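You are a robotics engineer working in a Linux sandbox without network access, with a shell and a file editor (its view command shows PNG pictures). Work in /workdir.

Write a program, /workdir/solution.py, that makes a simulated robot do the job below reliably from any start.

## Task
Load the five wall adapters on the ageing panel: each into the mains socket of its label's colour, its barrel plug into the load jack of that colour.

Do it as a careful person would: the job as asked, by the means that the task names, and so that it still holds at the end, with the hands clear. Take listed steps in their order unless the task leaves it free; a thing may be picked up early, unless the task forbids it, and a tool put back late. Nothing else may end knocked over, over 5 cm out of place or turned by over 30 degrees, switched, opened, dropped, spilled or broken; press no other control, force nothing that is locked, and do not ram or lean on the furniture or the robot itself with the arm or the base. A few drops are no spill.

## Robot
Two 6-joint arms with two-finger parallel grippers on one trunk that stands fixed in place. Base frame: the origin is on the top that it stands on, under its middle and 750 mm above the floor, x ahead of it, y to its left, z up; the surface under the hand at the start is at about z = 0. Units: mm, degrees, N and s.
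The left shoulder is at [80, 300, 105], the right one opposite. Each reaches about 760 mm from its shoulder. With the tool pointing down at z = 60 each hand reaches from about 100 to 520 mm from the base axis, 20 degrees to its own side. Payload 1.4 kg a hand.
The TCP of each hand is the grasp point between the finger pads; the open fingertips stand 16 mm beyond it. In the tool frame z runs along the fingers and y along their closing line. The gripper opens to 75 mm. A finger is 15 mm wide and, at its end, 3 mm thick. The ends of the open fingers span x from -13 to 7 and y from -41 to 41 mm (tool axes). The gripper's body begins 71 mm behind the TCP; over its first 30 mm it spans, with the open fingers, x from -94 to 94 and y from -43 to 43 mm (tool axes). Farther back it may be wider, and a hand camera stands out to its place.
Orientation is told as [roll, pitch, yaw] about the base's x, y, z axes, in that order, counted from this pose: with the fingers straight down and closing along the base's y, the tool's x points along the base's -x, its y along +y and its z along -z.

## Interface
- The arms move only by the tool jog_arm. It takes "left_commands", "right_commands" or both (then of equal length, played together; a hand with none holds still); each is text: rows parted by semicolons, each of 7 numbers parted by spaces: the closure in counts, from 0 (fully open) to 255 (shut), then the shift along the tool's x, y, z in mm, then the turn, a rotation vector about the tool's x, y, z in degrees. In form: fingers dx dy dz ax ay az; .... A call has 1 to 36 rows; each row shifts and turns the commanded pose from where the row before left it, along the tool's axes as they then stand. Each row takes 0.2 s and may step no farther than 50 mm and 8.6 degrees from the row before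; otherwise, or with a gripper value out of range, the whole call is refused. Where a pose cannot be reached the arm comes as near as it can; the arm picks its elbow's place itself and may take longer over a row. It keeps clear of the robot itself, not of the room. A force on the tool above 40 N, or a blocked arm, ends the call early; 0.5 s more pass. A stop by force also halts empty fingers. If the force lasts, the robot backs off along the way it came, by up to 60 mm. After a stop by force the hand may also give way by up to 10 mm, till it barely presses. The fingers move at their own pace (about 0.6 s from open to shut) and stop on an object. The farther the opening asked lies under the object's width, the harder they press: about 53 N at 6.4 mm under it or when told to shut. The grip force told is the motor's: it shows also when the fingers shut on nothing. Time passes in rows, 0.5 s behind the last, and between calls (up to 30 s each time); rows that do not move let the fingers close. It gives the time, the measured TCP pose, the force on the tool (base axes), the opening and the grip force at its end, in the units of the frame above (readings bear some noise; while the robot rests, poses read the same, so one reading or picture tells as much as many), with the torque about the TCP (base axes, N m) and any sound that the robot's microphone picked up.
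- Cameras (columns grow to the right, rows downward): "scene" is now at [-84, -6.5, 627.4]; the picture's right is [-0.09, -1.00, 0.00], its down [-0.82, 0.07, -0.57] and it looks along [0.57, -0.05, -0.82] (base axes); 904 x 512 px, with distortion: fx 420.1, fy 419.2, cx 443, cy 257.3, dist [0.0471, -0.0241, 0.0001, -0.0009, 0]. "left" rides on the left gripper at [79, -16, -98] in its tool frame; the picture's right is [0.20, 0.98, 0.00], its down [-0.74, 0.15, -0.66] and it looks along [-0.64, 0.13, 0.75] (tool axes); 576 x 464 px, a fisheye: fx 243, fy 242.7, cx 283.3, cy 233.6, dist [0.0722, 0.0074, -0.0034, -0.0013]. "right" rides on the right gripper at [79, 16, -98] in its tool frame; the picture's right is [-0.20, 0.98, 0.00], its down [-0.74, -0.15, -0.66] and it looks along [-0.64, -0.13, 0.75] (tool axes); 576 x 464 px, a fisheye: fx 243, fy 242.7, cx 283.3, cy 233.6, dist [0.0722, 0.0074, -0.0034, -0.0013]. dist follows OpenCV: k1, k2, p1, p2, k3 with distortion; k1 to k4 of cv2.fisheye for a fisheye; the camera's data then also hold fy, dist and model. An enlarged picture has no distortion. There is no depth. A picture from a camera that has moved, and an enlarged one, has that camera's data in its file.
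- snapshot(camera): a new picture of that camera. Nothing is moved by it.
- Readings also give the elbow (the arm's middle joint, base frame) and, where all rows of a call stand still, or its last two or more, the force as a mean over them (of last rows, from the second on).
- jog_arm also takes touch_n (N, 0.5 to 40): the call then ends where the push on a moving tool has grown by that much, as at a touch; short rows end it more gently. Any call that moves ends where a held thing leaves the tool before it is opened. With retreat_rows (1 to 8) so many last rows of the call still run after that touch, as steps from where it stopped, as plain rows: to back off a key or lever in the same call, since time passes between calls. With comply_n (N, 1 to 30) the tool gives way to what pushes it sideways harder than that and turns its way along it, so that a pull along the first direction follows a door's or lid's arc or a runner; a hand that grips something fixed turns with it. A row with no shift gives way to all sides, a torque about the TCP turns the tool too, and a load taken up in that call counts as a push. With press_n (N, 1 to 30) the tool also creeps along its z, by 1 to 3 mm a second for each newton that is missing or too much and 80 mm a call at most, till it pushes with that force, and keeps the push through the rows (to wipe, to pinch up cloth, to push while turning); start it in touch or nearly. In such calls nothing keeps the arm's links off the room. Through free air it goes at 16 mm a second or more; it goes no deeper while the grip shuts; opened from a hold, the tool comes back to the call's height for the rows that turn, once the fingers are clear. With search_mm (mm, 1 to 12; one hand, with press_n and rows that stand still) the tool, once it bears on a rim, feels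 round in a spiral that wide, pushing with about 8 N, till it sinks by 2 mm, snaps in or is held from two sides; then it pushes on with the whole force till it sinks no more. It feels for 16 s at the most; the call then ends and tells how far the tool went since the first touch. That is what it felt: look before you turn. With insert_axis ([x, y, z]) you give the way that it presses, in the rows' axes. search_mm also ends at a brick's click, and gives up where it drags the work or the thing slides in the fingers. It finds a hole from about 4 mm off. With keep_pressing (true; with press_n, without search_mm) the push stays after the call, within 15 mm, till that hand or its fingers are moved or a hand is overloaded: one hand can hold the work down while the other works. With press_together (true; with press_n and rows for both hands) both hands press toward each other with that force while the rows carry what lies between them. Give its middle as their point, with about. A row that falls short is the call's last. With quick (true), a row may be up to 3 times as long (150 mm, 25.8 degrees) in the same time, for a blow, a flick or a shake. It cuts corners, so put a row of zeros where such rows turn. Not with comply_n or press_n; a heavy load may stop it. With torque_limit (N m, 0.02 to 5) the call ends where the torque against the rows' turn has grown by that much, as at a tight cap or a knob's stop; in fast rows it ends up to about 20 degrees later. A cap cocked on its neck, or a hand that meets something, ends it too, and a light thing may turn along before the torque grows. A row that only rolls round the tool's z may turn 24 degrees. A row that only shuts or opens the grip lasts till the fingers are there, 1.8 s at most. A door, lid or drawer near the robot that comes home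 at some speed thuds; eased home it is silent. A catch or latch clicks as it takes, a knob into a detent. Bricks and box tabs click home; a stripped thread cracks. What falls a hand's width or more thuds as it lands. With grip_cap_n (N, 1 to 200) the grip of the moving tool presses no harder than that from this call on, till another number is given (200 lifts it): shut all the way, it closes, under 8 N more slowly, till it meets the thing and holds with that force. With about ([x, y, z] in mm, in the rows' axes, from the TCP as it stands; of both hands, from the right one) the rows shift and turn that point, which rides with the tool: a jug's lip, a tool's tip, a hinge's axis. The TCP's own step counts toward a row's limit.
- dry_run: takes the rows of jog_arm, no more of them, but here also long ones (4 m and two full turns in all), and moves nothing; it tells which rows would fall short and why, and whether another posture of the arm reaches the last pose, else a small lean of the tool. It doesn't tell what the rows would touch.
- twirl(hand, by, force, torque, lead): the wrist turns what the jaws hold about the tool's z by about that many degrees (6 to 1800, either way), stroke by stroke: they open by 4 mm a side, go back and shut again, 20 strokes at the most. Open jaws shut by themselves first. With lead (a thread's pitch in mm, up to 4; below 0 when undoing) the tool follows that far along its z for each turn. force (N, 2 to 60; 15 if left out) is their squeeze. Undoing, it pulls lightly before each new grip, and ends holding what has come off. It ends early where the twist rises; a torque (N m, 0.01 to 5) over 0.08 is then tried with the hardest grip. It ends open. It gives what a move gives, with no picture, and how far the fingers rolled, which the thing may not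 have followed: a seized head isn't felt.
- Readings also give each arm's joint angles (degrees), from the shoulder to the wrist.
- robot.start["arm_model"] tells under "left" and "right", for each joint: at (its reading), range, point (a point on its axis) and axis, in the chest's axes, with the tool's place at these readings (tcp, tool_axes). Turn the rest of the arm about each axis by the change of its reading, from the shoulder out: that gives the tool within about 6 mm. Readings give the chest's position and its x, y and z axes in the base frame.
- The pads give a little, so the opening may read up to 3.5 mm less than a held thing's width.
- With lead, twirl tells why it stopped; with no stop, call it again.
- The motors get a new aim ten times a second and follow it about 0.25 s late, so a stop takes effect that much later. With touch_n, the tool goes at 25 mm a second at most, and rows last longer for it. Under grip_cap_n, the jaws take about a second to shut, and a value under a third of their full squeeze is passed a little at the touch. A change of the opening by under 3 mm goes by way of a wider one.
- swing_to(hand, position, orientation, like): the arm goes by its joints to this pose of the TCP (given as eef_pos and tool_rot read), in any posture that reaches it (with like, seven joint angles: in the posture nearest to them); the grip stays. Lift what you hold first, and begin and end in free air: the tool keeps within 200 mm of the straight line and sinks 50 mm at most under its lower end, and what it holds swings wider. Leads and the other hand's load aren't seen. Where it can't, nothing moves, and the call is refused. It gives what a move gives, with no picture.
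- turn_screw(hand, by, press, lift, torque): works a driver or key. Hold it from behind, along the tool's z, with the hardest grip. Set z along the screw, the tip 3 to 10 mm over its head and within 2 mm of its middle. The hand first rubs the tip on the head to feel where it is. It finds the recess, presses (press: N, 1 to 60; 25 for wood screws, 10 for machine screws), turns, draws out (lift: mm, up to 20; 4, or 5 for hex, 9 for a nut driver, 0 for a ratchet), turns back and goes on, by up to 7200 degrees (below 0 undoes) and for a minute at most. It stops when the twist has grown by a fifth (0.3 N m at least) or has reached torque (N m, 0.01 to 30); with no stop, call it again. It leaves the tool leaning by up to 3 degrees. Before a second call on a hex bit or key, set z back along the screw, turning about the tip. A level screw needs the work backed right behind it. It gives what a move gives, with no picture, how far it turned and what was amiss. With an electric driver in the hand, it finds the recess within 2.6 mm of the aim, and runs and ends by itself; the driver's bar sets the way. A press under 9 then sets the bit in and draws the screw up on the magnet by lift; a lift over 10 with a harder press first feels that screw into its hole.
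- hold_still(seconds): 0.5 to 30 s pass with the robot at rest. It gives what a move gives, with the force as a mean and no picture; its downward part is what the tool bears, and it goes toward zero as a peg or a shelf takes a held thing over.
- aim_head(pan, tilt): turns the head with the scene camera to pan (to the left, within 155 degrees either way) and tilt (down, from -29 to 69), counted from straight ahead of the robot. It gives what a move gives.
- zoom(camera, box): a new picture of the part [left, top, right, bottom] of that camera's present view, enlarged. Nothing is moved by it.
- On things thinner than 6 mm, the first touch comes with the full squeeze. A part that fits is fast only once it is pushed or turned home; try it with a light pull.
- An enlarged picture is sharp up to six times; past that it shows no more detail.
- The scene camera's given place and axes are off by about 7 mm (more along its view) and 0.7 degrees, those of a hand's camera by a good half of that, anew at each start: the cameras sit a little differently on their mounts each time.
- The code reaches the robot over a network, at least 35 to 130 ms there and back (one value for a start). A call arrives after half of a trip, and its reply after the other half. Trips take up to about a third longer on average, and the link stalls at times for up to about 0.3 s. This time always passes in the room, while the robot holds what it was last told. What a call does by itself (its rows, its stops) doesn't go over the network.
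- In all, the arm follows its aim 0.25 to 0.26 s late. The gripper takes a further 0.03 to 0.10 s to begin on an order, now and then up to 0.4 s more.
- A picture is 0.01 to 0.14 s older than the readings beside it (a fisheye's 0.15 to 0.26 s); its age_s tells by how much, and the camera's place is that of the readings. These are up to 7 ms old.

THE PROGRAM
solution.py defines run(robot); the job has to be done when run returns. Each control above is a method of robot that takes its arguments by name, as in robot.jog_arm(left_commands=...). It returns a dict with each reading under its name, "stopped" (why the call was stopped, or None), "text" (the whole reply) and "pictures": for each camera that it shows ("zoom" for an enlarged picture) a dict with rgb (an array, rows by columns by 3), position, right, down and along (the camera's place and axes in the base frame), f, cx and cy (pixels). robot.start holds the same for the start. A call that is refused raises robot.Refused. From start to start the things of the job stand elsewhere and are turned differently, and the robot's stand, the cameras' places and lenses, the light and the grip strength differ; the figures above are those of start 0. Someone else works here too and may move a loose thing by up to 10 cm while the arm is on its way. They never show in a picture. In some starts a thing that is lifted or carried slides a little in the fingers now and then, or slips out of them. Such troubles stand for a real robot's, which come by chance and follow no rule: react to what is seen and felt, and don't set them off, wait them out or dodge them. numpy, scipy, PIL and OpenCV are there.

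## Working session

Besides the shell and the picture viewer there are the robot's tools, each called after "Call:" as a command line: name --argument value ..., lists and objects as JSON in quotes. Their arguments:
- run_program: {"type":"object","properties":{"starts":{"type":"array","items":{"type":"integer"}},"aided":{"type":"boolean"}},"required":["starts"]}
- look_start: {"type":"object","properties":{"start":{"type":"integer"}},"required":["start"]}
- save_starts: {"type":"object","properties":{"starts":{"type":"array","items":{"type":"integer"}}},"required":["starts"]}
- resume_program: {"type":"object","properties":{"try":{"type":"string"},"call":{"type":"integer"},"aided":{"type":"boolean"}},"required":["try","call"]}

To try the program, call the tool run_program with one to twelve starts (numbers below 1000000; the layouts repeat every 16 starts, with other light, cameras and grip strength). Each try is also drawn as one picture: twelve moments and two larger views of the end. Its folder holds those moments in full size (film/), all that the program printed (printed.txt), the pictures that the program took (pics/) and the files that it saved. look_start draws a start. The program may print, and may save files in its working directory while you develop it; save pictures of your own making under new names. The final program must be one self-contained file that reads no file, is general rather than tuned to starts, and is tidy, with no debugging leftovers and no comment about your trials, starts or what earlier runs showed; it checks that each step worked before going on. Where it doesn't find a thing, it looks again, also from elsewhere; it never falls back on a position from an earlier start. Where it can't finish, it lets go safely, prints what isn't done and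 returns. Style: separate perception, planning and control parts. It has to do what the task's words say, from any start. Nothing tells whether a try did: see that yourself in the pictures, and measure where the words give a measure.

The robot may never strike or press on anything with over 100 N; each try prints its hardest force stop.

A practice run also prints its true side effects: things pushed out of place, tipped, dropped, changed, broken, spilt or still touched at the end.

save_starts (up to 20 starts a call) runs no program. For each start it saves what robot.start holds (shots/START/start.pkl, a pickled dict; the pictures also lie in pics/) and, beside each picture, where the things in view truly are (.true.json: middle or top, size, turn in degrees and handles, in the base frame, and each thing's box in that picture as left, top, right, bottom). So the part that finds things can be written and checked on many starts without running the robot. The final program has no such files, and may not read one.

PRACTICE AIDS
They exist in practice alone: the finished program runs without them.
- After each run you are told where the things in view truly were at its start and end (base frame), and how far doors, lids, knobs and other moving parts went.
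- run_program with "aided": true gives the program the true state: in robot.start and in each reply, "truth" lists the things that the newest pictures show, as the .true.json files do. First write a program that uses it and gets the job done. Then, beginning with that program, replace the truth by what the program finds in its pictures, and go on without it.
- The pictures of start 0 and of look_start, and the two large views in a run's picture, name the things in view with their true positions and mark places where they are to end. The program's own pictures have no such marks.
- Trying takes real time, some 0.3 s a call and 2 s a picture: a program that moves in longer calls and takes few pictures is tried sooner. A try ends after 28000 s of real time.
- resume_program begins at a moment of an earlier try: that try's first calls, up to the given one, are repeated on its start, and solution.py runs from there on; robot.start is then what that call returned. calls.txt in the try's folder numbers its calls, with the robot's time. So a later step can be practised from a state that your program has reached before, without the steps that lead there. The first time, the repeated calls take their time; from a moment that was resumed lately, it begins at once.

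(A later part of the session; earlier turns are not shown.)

View /workdir/work/a.png

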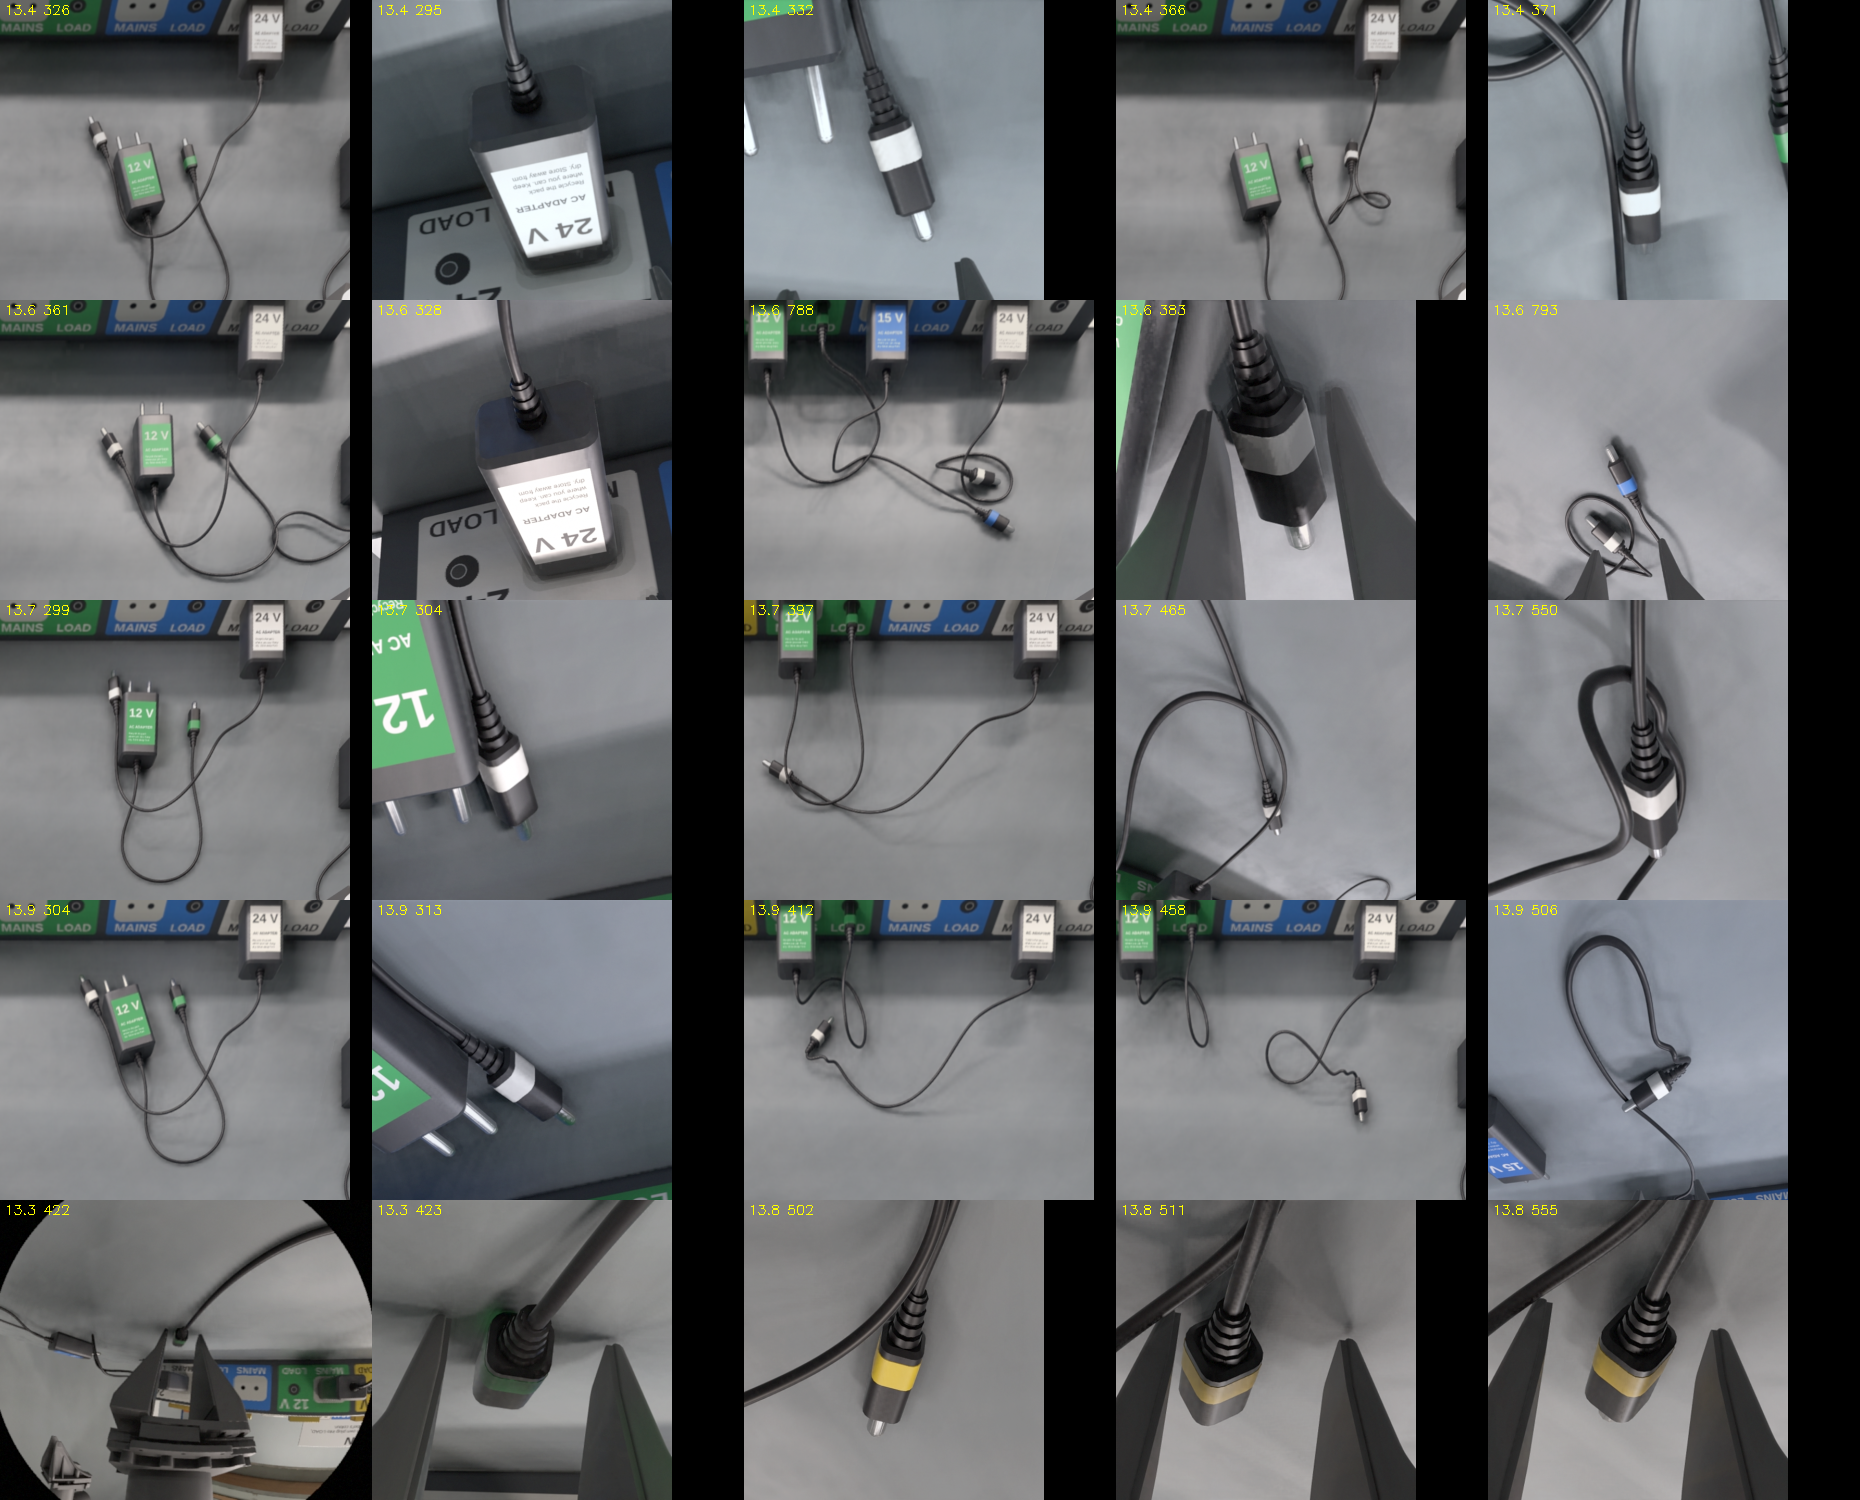

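```bash
cd /workdir/work && wc -l src/*.py && cat src/a_geometry.py src/b_pictures.py
```

```text
  151 src/a_geometry.py
  276 src/b_pictures.py
  175 src/c_parts.py
   44 src/d_scene.py
  294 src/e_plan.py
  291 src/f_control.py
  228 src/g_skills.py
  159 src/h_job.py
 1618 total
"""Load five wall adapters, and their barrel plugs, on the ageing panel.

The arms' own readings are centimetres off and the holes leave about a millimetre, so everything is
measured against the panel. Poses are 4 x 4 matrices in the bench frame: its origin lies on the
bench under the middle of the panel's face, x runs into the panel, y to the left and z up.
Units are mm, degrees and N.
"""
import contextlib
import copy
import functools
import itertools
from dataclasses import dataclass

import cv2
import numpy as np
from numpy.linalg import inv, norm
from scipy.spatial.transform import Rotation


# ==================================================================================================
# Geometry
# ==================================================================================================

X, Y, Z = np.eye(3)


def pose_at(position, roll=0.0, pitch=0.0, yaw=0.0):
    pose = np.eye(4)
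    pose[:3, :3] = Rotation.from_euler("xyz", [roll, pitch, yaw], degrees=True).as_matrix()
    pose[:3, 3] = position
    return pose


def angles_of(pose):
    return Rotation.from_matrix(pose[:3, :3]).as_euler("xyz", degrees=True)


def from_twist(twist):
    """The pose for a shift and a rotation vector."""
    pose = np.eye(4)
    pose[:3, :3] = cv2.Rodrigues(np.radians(twist[3:]))[0]
    pose[:3, 3] = twist[:3]
    return pose


def twist_between(start, end):
    """The shift and rotation vector that lead from one pose to another, in the first one's axes."""
    step = inv(start) @ end
    return np.r_[step[:3, 3], Rotation.from_matrix(step[:3, :3]).as_rotvec(degrees=True)]


def blend(start, end, share):
    return start @ from_twist(share * twist_between(start, end))


def shifted(pose, shift):
    pose = pose.copy()
    pose[:3, 3] += shift
    return pose


def carry_points(pose, points):
    return np.asarray(points, float) @ pose[:3, :3].T + pose[:3, 3]


def lattice(*axes):
    return np.array(list(itertools.product(*axes)), float)


def ramp(value, low, high):
    return np.clip((value - low) / (high - low), 0.0, 1.0)


# ==================================================================================================
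# The things of the job
# ==================================================================================================

COLOURS = ("red", "yellow", "green", "blue", "white")  # the panel's fields, from left to right
SOCKET_PITCH = 114.0
SOCKET_HEIGHT = 42.0
PRINT_PITCH = 113.25  # the printed fields lie a little closer together than the sockets
PANEL_HEIGHT = 78.0
PANEL_HALF_LENGTH = 295.0
BENCH_LOW, BENCH_HIGH = (-340, -480), (20, 480)  # the stretch of bench in front of the panel


@dataclass(frozen=True)
class Kind:
    """A part's shape. Its frame lies on its axis at the colour mark; x points to the contacts."""
    name: str
    half_width: float
    half_height: float
    tail: float      # x at which the lead leaves
    rear: float      # x at which the body begins
    face: float      # x of the panel when the part is home
    tip: float       # x of the panel when the contacts just touch it
    socket_y: float  # its socket, from the middle of the field
    pinch: tuple     # where the fingertips' lowest corner goes
    tilt: float      # the hand's lean that keeps the flared fingers off the panel
    pushes: tuple    # the forces that are tried, one after the other, to snap it home

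    @property
    def depth(self):
        """How far its contacts go into the socket."""
        return self.tip - self.face


ADAPTER = Kind("adapter", 18.0, 13.0, -43.0, -31.0, 32.0, 51.0, 22.0, (-6.0, 0.0, -6.0), 25.0, (24, 29, 34))
PLUG = Kind("barrel plug", 5.5, 5.5, -19.0, -7.5, 17.3, 26.8, -30.0, (-4.0, 0.0, -4.2), 30.0, (13, 17, 22))


@dataclass(frozen=True)
class Part:
    colour: str
    kind: Kind

    def __str__(self):
        return f"{self.colour} {self.kind.name}"

    @property
    def seat(self):
        """Its pose when it is pushed home."""
        y = (2 - COLOURS.index(self.colour)) * SOCKET_PITCH + self.kind.socket_y
        return pose_at([-self.kind.face, y, SOCKET_HEIGHT])

    @property
    def partner(self):
        """The part at the other end of its lead."""
        return Part(self.colour, PLUG if self.kind is ADAPTER else ADAPTER)


PARTS = [Part(colour, kind) for kind in (ADAPTER, PLUG) for colour in COLOURS]
MOST_GAP = 1.5  # a part that stands out of its socket by no more than this is home


def gap(part, pose):
    return part.seat[0, 3] - pose[0, 3]


def is_home(part, pose):
    return pose is not None and gap(part, pose) < MOST_GAP and norm(pose[:3, 3] - part.seat[:3, 3]) < 5


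def has_entered(part, pose):
    return gap(part, pose) < part.kind.depth - 1 and norm(pose[1:3, 3] - part.seat[1:3, 3]) < 8


def without(poses, *parts):
    return {other: pose for other, pose in poses.items() if other not in parts}


# ==================================================================================================
# Perception: pictures
# ==================================================================================================

class Picture:
    """A camera picture with its lens, and the camera's pose as far as it is known."""

    def __init__(self, data, balance):
        self.rgb = cv2.GaussianBlur(data["rgb"] * balance.astype(np.float32), (0, 0), 0.7)
        self.size = np.array(self.rgb.shape[1::-1])
        self.focal = np.array([data["f"], data.get("fy", data["f"])])
        self.centre = np.array([data["cx"], data["cy"]])
        self.model, self.dist = data.get("model"), data.get("dist")
        self.pose = pose_at(data["position"])
        axes = np.column_stack([data["right"], data["down"], data["along"]])
        self.pose[:3, :3] = Rotation.from_matrix(axes).as_matrix()

    def seen_from(self, pose):
        other = copy.copy(self)
        other.pose = pose
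        return other

    def through_lens(self, local):
        """Pixels of points that are given in the camera's own axes."""
        if self.model == "fisheye":
            radius = np.maximum(norm(local[..., :2], axis=-1), 1e-9)
            angle = np.arctan2(radius, local[..., 2])
            bend = np.polyval(np.r_[self.dist[::-1], 1.0], np.minimum(angle, 1.5) ** 2)
            flat = local[..., :2] * (angle * bend / radius)[..., None]
        else:
            flat = local[..., :2] / np.maximum(local[..., 2:], 1e-3)
            if self.model == "radial":
                square = np.minimum((flat ** 2).sum(-1, keepdims=True), 2.5)
                flat = flat * (1 + square * (self.dist[0] + square * self.dist[1]))
        return flat * self.focal + self.centre

    def project(self, points):
        return self.through_lens(carry_points(inv(self.pose), points))

    def holds(self, pixels, margin=3):
        inside = np.all((pixels > margin) & (pixels < self.size - 1 - margin), axis=-1)
        if self.model == "fisheye":
            inside &= norm(pixels - self.centre, axis=-1) < 0.49 * self.size[0]
        return inside

    def box_around(self, points, least):
        """The box [left, top, right, bottom] that holds the points, or None if they aren't in view."""
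        pixels = self.project(points)
        middle = (pixels.min(0) + pixels.max(0)) / 2
        half = np.maximum(np.ptp(pixels, axis=0), least) / 2
        low, high = np.maximum(middle - half, 0), np.minimum(middle + half, self.size)
        return [int(v) for v in (*low, *high)] if np.all(high - low > 20) else None


def white_balance(rgb):
    """Gains that make a picture's prevailing colour, the bench's, grey."""
    pixels = rgb.reshape(-1, 3)[::7].astype(float)
    pixels = pixels[pixels.min(1) > 40]
    return 1 / np.median(pixels / pixels.mean(1, keepdims=True), axis=0)


def sample(image, pixels, smoothness=cv2.INTER_LINEAR):
    """The image's values at an array of pixel positions; zero outside it."""
    count, row = pixels[..., 0].size, 1024
    grid = np.resize(pixels.astype(np.float32), (count // row + 1, row, 2))
    values = cv2.remap(image, grid, None, smoothness).reshape(-1, *image.shape[2:])
    return values[:count].reshape(pixels.shape[:-1] + image.shape[2:])


def colourfulness(rgb, colour):
    """How surely each pixel has this colour, from 0 to 1; any neutral pixel passes for white."""
    red, green, blue = np.moveaxis(rgb / (rgb.sum(-1, keepdims=True) + 25), -1, 0)
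    excess = {"red": red - green - np.maximum(green - blue, 0),
              "yellow": np.minimum(red, green) - blue - 0.5 * abs(red - green),
              "green": green - np.maximum(red, blue),
              "blue": np.minimum(blue - green, (blue - red) / 2)}
    if colour == "white":
        return 1 - ramp(np.max(list(excess.values()), axis=0), 0.04, 0.09)
    return ramp(excess[colour], 0.03, 0.12)


# ==================================================================================================
# Perception: fitting known outlines to the edges in pictures
# ==================================================================================================

PAINT = {"red": (1, -0.7, -0.3), "yellow": (0.5, 0.5, -1), "green": (-0.7, 1, -0.3),
         "blue": (-1, 0, 1), "white": (0.3, 0.4, 0.3)}  # mixes of R, G and B that rise with a colour


def edge(start, end, inward, colour, count):
    """Points of an outline: each with its edge's direction, the way into the colour and the paint."""
    along = np.subtract(end, start) / norm(np.subtract(end, start))
    return [(point, along, inward, PAINT[colour]) for point in np.linspace(start, end, count)]


def rectangle(middle, across, along, colour, corner, counts):
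    """The outline of a coloured rectangle with the given half sides, short of its corners."""
    rows = []
    for out, side, count in ((across, along, counts[0]), (along, across, counts[1])):
        reach = side * (1 - corner / norm(side))
        for sign in (1, -1):
            rim = middle + sign * out
            rows += edge(rim - reach, rim + reach, -sign * out / norm(out), colour, count)
    return rows


def carry_outline(pose, outline):
    moved = outline.copy()
    moved[:, :3] = outline[:, :3] @ pose[:3, :3].T
    moved[:, 0] += pose[:3, 3]
    return moved


@dataclass
class Fit:
    pose: np.ndarray
    matched: int  # outline points that lie on an edge in the last picture
    share: float  # their share of the points in view


def find_edges(picture, outline, reach):
    """Looks across each outline point, up to reach mm, for the edge at which its paint begins.

    Gives the edges' pixels, their normals, the pixels per mm and a weight, 0 where none is found.
    """
    points, along, inward, paint = np.moveaxis(outline, 1, 0)
    pixels = picture.project(points)
    tangent = picture.project(points + 0.1 * along) - pixels
    tangent /= norm(tangent, axis=1, keepdims=True) + 1e-12
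    normal = tangent[:, ::-1] * [-1, 1]
    normal *= np.sign(((picture.project(points + 0.1 * inward) - pixels) * normal).sum(1))[:, None]
    scale = picture.focal[0] / norm(points - picture.pose[:3, 3], axis=1)
    window = np.clip(reach * scale, 1.5, 60)

    steps = np.arange(-np.ceil(window.max()) - 1, np.ceil(window.max()) + 1.1, 0.5)
    line = pixels[:, None] + steps[:, None] * normal[:, None]
    spacing = np.clip(0.15 * scale, 1, 2)[:, None, None] * tangent[:, None]
    colours = np.mean([sample(picture.rgb, line + k * spacing, cv2.INTER_CUBIC) for k in (-1, 0, 1)], 0)
    profile = (colours * paint[:, None]).sum(-1)
    slope, steps = profile[:, 2:] - profile[:, :-2], steps[1:-1]
    nearness = np.maximum(1 - 0.6 * (steps / window[:, None]) ** 2, 0)
    peak = np.clip((slope * nearness).argmax(1), 1, len(steps) - 2)
    before, top, after = (slope[np.arange(len(peak)), peak + k] for k in (-1, 0, 1))
    offset = steps[peak] + 0.25 * (before - after) / np.minimum(before - 2 * top + after, -1e-6)
    found = picture.holds(pixels) & (top > 4) & (top >= before) & (top >= after)
    weight = np.where(found, ramp(top, 2, 12), 0)
    return pixels + np.where(found, offset, 0)[:, None] * normal, normal, scale, weight


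def fit_outline(pictures, outline, guess, spread, reaches):
    """The pose that lays the outline on the pictures' edges.

    spread tells how far the guess may be off along and about each of its own axes.
    """
    stiffness = np.diag(1 / np.square(spread))
    twist = np.zeros(6)

    def misses(trial):
        points = carry_points(guess @ from_twist(trial), outline[:, 0])
        pixels = np.concatenate([picture.project(points) for picture in pictures])
        return ((pixels - edges) * normal).sum(1)

    for reach in reaches:
        placed = carry_outline(guess @ from_twist(twist), outline)
        found = [find_edges(picture, placed, reach) for picture in pictures]
        edges, normal, scale, weight = (np.concatenate(column) for column in zip(*found))
        noise = np.maximum(0.4, 0.1 * scale)
        for tolerance in (0.6, 0.3, 0.15):
            miss = misses(twist)
            slopes = np.column_stack([(misses(twist + 0.01 * e) - miss) / 0.01 for e in np.eye(6)])
            trust = weight / noise ** 2 / (1 + (miss / np.maximum(tolerance * reach * scale, noise)) ** 2)
            weighted = slopes.T * trust
            twist -= np.linalg.solve(weighted @ slopes + stiffness, weighted @ miss + stiffness @ twist)

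    pose = guess @ from_twist(twist)
    matched = int(((weight > 0) & (abs(misses(twist)) < 2.5 * noise))[-len(outline):].sum())
    in_view = pictures[-1].holds(pictures[-1].project(carry_points(pose, outline[:, 0]))).sum()
    return Fit(pose, matched, matched / max(in_view, 1))


# ==================================================================================================
# Perception: where a camera stands, from the panel's print; where the fingers are, from their outline
# ==================================================================================================

def field_middle(colour):
    return (2 - COLOURS.index(colour)) * PRINT_PITCH - 0.15


def panel_outline():
    rows = []
    for colour in COLOURS:
        middle = np.array([0, field_middle(colour), SOCKET_HEIGHT])
        rows += rectangle(middle - 1.68 * Z, 51.83 * Y, 31.8 * Z, colour, 6, (10, 16))
        rows += rectangle(middle + [20.89, 0, 36.16], 51.83 * Y, 14.41 * X, colour, 6, (4, 10))
        for angle in np.radians(np.arange(0, 360, 30)):
            out = np.array([0, np.cos(angle), np.sin(angle)])
            rows.append((middle + [0, -29.71, -0.09] + 7.97 * out, np.cross(X, out), out, PAINT[colour]))
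    return np.array(rows, float)


PANEL_OUTLINE = panel_outline()
FIELD_PAINTED = np.vstack([lattice([0], [-45, -11], [28, 42]), lattice([0], [0, 20, 40], [65]),
                           lattice([20], [-40, 40], [PANEL_HEIGHT])])
FIELD_BARE = np.vstack([lattice([0], [-56, 56], [25, 55]), lattice([0], [-29, 8, 35], [42]),
                        lattice([0], [-30, 30], [3, PANEL_HEIGHT])])


def best_panel_view(picture, cameras):
    """Of these camera poses, the one from which the coloured fields fall where the picture has them."""
    soft = cv2.GaussianBlur(picture.rgb, (0, 0), 1.5)
    to_camera = inv(np.array(cameras))
    score = 0
    for colour in COLOURS[:4]:
        likeness = cv2.GaussianBlur(colourfulness(soft, colour), (0, 0), 1.5)
        for points, sign in ((FIELD_PAINTED, 1), (FIELD_BARE, -1)):
            local = (points + field_middle(colour) * Y) @ to_camera[:, :3, :3].transpose(0, 2, 1)
            score += sign * sample(likeness, picture.through_lens(local + to_camera[:, None, :3, 3])).mean(1)
    return cameras[int(np.argmax(score))]


def locate_camera(pictures, guess, spread, reaches):
    """The pose of the camera that took the pictures, or None if too little of the panel shows."""
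    fit = fit_outline([picture.seen_from(np.eye(4)) for picture in pictures],
                      carry_outline(inv(guess), PANEL_OUTLINE), np.eye(4), np.repeat(spread, 3), reaches)
    trace("fix", fit.matched, round(fit.share, 2))
    return guess @ inv(fit.pose) if fit.matched >= 70 and fit.share > 0.3 else None


def search_scene_camera(picture):
    """Finds the panel anywhere on the bench in a picture whose pose is given in the base frame."""
    panel = pose_at([450, 0, 0])
    for shifts, turns in ((np.arange(-200, 201, 10), np.arange(-12, 13, 3)), (np.arange(-12, 13, 3), np.arange(-3, 3.1))):
        steps = [from_twist([x, y, 0, 0, 0, turn]) for x, y, turn in lattice(shifts, shifts, turns)]
        camera = best_panel_view(picture, inv(panel @ np.array(steps)) @ picture.pose)
        panel = picture.pose @ inv(camera)
    return locate_camera([picture], camera, (15, 1.5), (8, 5, 3))


def search_hand_camera(picture, guess):
    """Locates a hand camera whose guessed pose may be many degrees off."""
    for turns, rolls, depths in ((np.arange(-15, 15.1, 1.5), (-8, -4, 0, 4, 8), (-20, 0, 20)),
                                 (np.arange(-2, 2.1, 0.5), (-3, -1.5, 0, 1.5, 3), (-12, -6, 0, 6, 12))):
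        steps = [from_twist(twist) for twist in lattice([0], [0], depths, turns, turns, rolls)]
        guess = best_panel_view(picture, guess @ np.array(steps))
    return locate_camera([picture], guess, (30, 8), (8, 6, 4, 2, 1))


FINGER_CORNER = np.array([6.5, 0.0, 15.5])  # the fingertips' corner on the camera's side, in tool axes


def finger_outline(width):
    rows = []
    for side in (1, -1):
        pad, out = side * width / 2 * Y, side * Y
        rows += edge(pad + [-5, 0, 12.5], pad + [-22, 0, -10], -X, "white", 12)
        rows += edge(pad + 2.9 * out + [7, 0, 12], pad + 6.4 * out + [7, 0, -9], out, "white", 12)
        rows += edge(pad + out + FINGER_CORNER, pad + 1.6 * out + FINGER_CORNER, X + Z, "white", 6)
    return np.array(rows, float)


def locate_fingers(pictures, mount, width):
    """The camera's true place in the tool frame, from pictures of the open fingers on changing ground."""
    backdrop = pictures[0].seen_from(mount)
    brightest = np.max([picture.rgb.max(-1) for picture in pictures], axis=0)
    backdrop.rgb = np.dstack([70 * np.log(np.clip(brightest, 10, 0.75 * np.median(brightest)))] * 3)
    outline = finger_outline(width)
    shifts = lattice(np.arange(-12, 12.1), np.arange(-12, 12.1), np.arange(-12, 13, 3)) @ mount[:3, :3].T
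    outside, inside = (sample(backdrop.rgb[..., 0],
                              backdrop.project(outline[:, 0] + depth * outline[:, 2] + shifts[:, None]))
                       for depth in (1.5, -1.5))
    guess = pose_at(shifts[np.minimum(outside - inside, 35).mean(1).argmax()])
    fit = fit_outline([backdrop], outline, guess, (5, 5, 5, 0.3, 0.3, 0.3), (2, 1.5, 1))
    trace("fingers", round(fit.share, 2), twist_between(np.eye(4), fit.pose))
    return inv(fit.pose) @ mount if fit.share > 0.6 else None
```

```bash
cd /workdir/work && cat src/c_parts.py src/d_scene.py
```

```text
# ==================================================================================================
# Perception: adapters and barrel plugs
# ==================================================================================================

def ring_section(count):
    """Points round a plug's ring, a square with well rounded corners, and their normals."""
    angles = np.linspace(0, 2 * np.pi, count, endpoint=False)
    rays = np.column_stack([0 * angles, np.sin(angles), np.cos(angles)])
    points = 5.6 * rays / norm(rays, 4, axis=1, keepdims=True)
    return points, points ** 3 / norm(points ** 3, axis=1, keepdims=True)


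def mark_outline(part, eye, held):
    """The outline of an adapter's label, or of as much of a plug's ring as shows from the eye."""
    if part.kind is ADAPTER:
        return np.array(rectangle(13.15 * Z, 14 * Y, 21 * X, part.colour, 1.5, (20, 14)), float)
    toward = eye * (Y + Z) / norm(eye[1:])
    rows = [(point + 4 * end * X, np.cross(X, normal), -end * X, PAINT[part.colour])
            for point, normal in zip(*ring_section(60)) for end in (1, -1)
            if normal @ toward > 0.35 and point[2] > (5.3 if held else -2)]
    if not held:
        points = ring_section(180)[0]
        for out in (np.cross(X, toward), np.cross(toward, X)):
            brow = points[(points @ out).argmax()]
            rows += edge(brow - 3 * X, brow + 3 * X, -out, part.colour, 6)
    return np.array(rows, float)


def fit_part(picture, part, guess, spread, trials=np.zeros((1, 6)), held=False):
    """The best fit of the part's mark, begun from the guess as changed by each of the trial twists."""
    outline = mark_outline(part, (inv(guess) @ picture.pose)[:3, 3], held)
    reaches = (3, 2, 1) if part.kind is ADAPTER else (1.2, 0.8) if held else (2.5, 1.5, 1)
    fits = [fit_outline([picture], outline, guess @ from_twist(trial), spread, reaches) for trial in trials]
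    return max(fits, key=lambda fit: fit.share - 0.004 * norm(twist_between(guess, fit.pose)))


def pose_in_socket(picture, part):
    """The pose of a part that sits in its socket, home or not; None if it doesn't show there."""
    trials = np.outer(-np.arange(0, part.kind.depth, 4), np.eye(6)[0])
    fit = fit_part(picture, part, part.seat, (3, 0.5, 0.1, 2, 0.5, 0.5), trials)
    trace("in socket", str(part), round(gap(part, fit.pose), 1), round(fit.share, 2))
    return fit.pose if fit.share > 0.35 else None


class TopView:
    """Pictures taken from one place, laid out on a level plane at one pixel a millimetre."""

    def __init__(self, pictures, low, high, height):
        self.eye, self.low, self.height = pictures[0].pose[:3, 3], np.asarray(low, float), height
        xs, ys = np.meshgrid(np.arange(low[0], high[0]), np.arange(low[1], high[1]))
        plane = np.dstack([xs, ys, np.full(xs.shape, height)])
        self.rgb = np.zeros(plane.shape, np.float32)
        self.free = np.zeros(xs.shape, np.uint8)
        for picture in pictures:
            pixels = picture.project(plane)
            shown = picture.holds(pixels, 1)
            density = picture.focal[0] / norm(plane.mean((0, 1)) - self.eye)
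            colours = sample(cv2.GaussianBlur(picture.rgb, (0, 0), 0.3 * density), pixels)
            overlap = shown & (self.free > 0)
            exposure = self.rgb[overlap].mean() / colours[overlap].mean() if overlap.any() else 1
            self.rgb[shown], self.free[shown] = exposure * colours[shown], 1
        self.shade = np.log(np.maximum(self.rgb.max(-1), 0) + 8)
        self.cover(lattice([0, 100], [-PANEL_HALF_LENGTH - 25, PANEL_HALF_LENGTH + 25], [0, 30]))

    def project(self, points):
        rays = points - self.eye
        return self.eye[:2] + rays[..., :2] * (self.height - self.eye[2]) / np.minimum(rays[..., 2:], -5) - self.low

    def cover(self, corners):
        """Rules out what lies behind a body with these corners."""
        cv2.fillConvexPoly(self.free, cv2.convexHull(self.project(corners).astype(np.int32)), 0)

    def relief(self, sort, size):
        """By how much things narrower than size stand out from what lies round them."""
        return cv2.morphologyEx(self.shade, sort, cv2.getStructuringElement(cv2.MORPH_ELLIPSE, (size, size)))

    def likeness(self, colour, size):
        likeness = colourfulness(self.rgb, colour) * self.free
        if colour == "white":
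            bench = cv2.medianBlur((self.shade * 40).astype(np.uint8), 91) / np.float32(40)
            likeness *= ramp(self.shade - bench, -0.1, 0.45)
            likeness *= ramp(self.relief(cv2.MORPH_TOPHAT, size + 12), 0.2, 0.7)
        return likeness.astype(np.float32)

    def spots(self, likeness, size, count):
        """The middles of the most telling patches of about this size."""
        soft = cv2.GaussianBlur(likeness, (0, 0), size / 3)
        peaks = (soft >= cv2.dilate(soft, np.ones((size, size), np.uint8))) & (soft > 0.15)
        rows, columns = np.nonzero(peaks)
        order = np.argsort(-soft[rows, columns])[:count]
        return np.column_stack([columns, rows])[order] + self.low


def lead_beyond(thread, start, height):
    """How surely a lead runs on, away from the part's middle, from this x; it may bend to either side."""
    steps = np.array([2.0, 7, 12, 17])
    courses = [np.column_stack([start + np.sign(start) * steps, slope * (steps + 3), np.full(4, height)])
               for slope in np.linspace(-0.45, 0.45, 7)]
    return ramp(thread(np.vstack(courses)), 0.1, 0.6).reshape(-1, len(courses), len(steps)).mean(-1).max(-1)


def adapter_score(mark, shade, thread):
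    """A label with large type at its front, on a dark body that has a lead behind."""
    label = np.vstack([lattice([-18, -9, 0, 9, 18], [-12, 12], [13]), lattice([-8, 1, 18.5], [-5, 5], [13])])
    body = lattice([-25, 25], [-11, -4, 4, 11], [13])
    beside = lattice([-16, -5, 5, 16], [-16.5, 16.5], [13])
    large_type = lattice([6, 9, 12, 15], np.linspace(-10, 10, 9), [13])
    small_type = large_type * [-1, 1, 1] - 3 * X
    shape = mark(label).mean(-1) - mark(np.vstack([body, beside])).mean(-1)
    contrast = ramp(shade(label).mean(-1) - shade(body).mean(-1), -0.2, 0.6)
    type_ahead = sum(layer(large_type).std(-1) - layer(small_type).std(-1) for layer in (mark, shade))
    heading = ramp(type_ahead, -0.15, 0.15) + lead_beyond(thread, ADAPTER.tail, -3)
    return shape * contrast * (0.7 + 0.15 * heading)


def plug_score(mark, shade, thread):
    """A ring with a thick dark body ahead of it, and a slim tail and a lead behind."""
    ring = lattice([-2.5, 0, 2.5], [-3, 0, 3], [5.5])
    body = lattice([7, 10.5, 14], [-3.5, 0, 3.5], [5])
    tail = lattice([-18, -14, -10], [0], [1])
    beside = np.vstack([lattice([6, 12], [-9, 9], [1]), lattice([-19, -15], [-7, 7], [0])])
    dark = shade(np.vstack([body, tail])).mean(-1, keepdims=True)
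    shape = mark(ring).mean(-1) - mark(np.vstack([body, tail, lattice([0], [-11, 11], [1])])).mean(-1)
    contrast = ramp(shade(ring) - dark, 0, 1.2).mean(-1) + ramp(shade(beside) - dark, 0, 0.9).mean(-1)
    return shape * (0.4 + 0.3 * contrast) * (0.55 + 0.45 * lead_beyond(thread, -PLUG.tip, -2))


def detect(view, part):
    """The rough pose of a part that lies level with its mark in the view's plane, or None."""
    score, size = (adapter_score, 25) if part.kind is ADAPTER else (plug_score, 7)
    layers = view.likeness(part.colour, size), view.shade, view.relief(cv2.MORPH_BLACKHAT, 9)
    spots = view.spots(layers[0], size, 20 if part.colour == "white" else 4)
    if not len(spots):
        return None
    height = view.height - part.kind.half_height
    places = np.column_stack([spots, np.zeros(len(spots))])

    def probe(layer, points):
        flat = (places[:, :1] + 1j * places[:, 1:2]
                + np.exp(1j * np.radians(places[:, 2:])) * (points[:, 0] + 1j * points[:, 1]))
        heights = np.broadcast_to(height + points[:, 2], flat.shape)
        return sample(layer, view.project(np.dstack([flat.real, flat.imag, heights])))

    for shifts, turns in ((np.linspace(-0.24, 0.24, 5) * size, np.arange(-180, 180, 12)),
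                          ((-1.5, 0, 1.5), (-6, 0, 6)), ((-0.7, 0, 0.7), (-4, -2, 0, 2, 4))):
        places = (places[:, None] + lattice(shifts, shifts, turns)).reshape(-1, 3)
        scores = score(*(functools.partial(probe, layer) for layer in layers))
        places = places[np.argsort(-scores)[:40]]
    x, y, yaw = places[0]
    trace("detect", str(part), places[0], round(float(scores.max()), 2))
    return pose_at([x, y, height], yaw=yaw) if scores.max() > 0.42 else None


def body_corners(kind, pose, margin=0.0):
    return carry_points(pose, lattice([kind.rear - margin, kind.face + margin],
                                      np.array([-1, 1]) * (kind.half_width + margin),
                                      [-kind.half_height, kind.half_height]))


def detect_parts(pictures, parts, known, low, high, clutter=()):
    """Rough poses of those parts that show between two corners on the bench.

    What lies behind the known parts, or behind any of the clutter's sets of corners, is ruled out.
    """
    found = {}
    for kind in (ADAPTER, PLUG):
        wanted = [part for part in parts if part.kind is kind]
        if wanted:
            view = TopView(pictures, low, high, 2 * kind.half_height)
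            for corners in (*clutter, *(body_corners(other.kind, pose) for other, pose in {**known, **found}.items())):
                view.cover(corners)
            found.update({part: pose for part in wanted if (pose := detect(view, part)) is not None})
    return found


class SceneCamera:
    """The camera on the head: it finds the panel, and gives the overview of the bench."""

    def __init__(self, robot):
        self.robot = robot
        self.balance = white_balance(robot.start["pictures"]["scene"]["rgb"])
        self.view = self.strips = self.bench_from_base = None

    def aim(self, pan, tilt):
        """Turns the head and looks for the panel; tells whether it is there."""
        self.robot.aim_head(pan=pan, tilt=tilt)
        self.robot.hold_still(seconds=0.5)
        picture = Picture(self.robot.snapshot(camera="scene")["pictures"]["scene"], self.balance)
        camera = search_scene_camera(picture)
        if camera is not None:
            self.view = picture.seen_from(camera)
            camera = locate_camera(self.close_ups([0, 40], [-290, 0, 290], PANEL_HEIGHT), camera, (10, 1), (4, 2, 1))
        if camera is None:
            return False
        self.view.pose = camera
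        panel, eye = picture.pose @ inv(camera), picture.pose[:3, 3]
        on_bench = eye + (panel[:3, 3] - eye) * eye[2] / (eye[2] - panel[2, 3])
        self.bench_from_base = inv(pose_at(on_bench, yaw=angles_of(panel)[2]))
        return True

    def close_ups(self, xs, ys, height):
        """Enlarged pictures of the strips of bench between these ys."""
        boxes = [self.view.box_around(lattice(xs, [a - 10, b + 10], [0, height]), 60) for a, b in zip(ys, ys[1:])]
        replies = [self.robot.zoom(camera="scene", box=box) for box in boxes if box]
        return [Picture(reply["pictures"]["zoom"], self.balance).seen_from(self.view.pose) for reply in replies]

    def survey(self, known, clutter):
        """Rough poses of those parts, other than the known ones, that it sees lying on the bench."""
        self.strips = self.close_ups([BENCH_LOW[0] + 30, 10], np.linspace(BENCH_LOW[1], BENCH_HIGH[1], 4), 60)
        trace("@", "survey", self.view.pose, self.balance, known, clutter)
        parts = [part for part in PARTS if part not in known]
        return detect_parts(self.strips, parts, known, BENCH_LOW, BENCH_HIGH, clutter)

    def shows_home(self, part):
        """Whether the last survey shows the part pushed home."""
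        picture = min(self.strips, key=lambda strip: norm(strip.project(part.seat[:3, 3]) - strip.size / 2))
        return is_home(part, pose_in_socket(picture, part))
```

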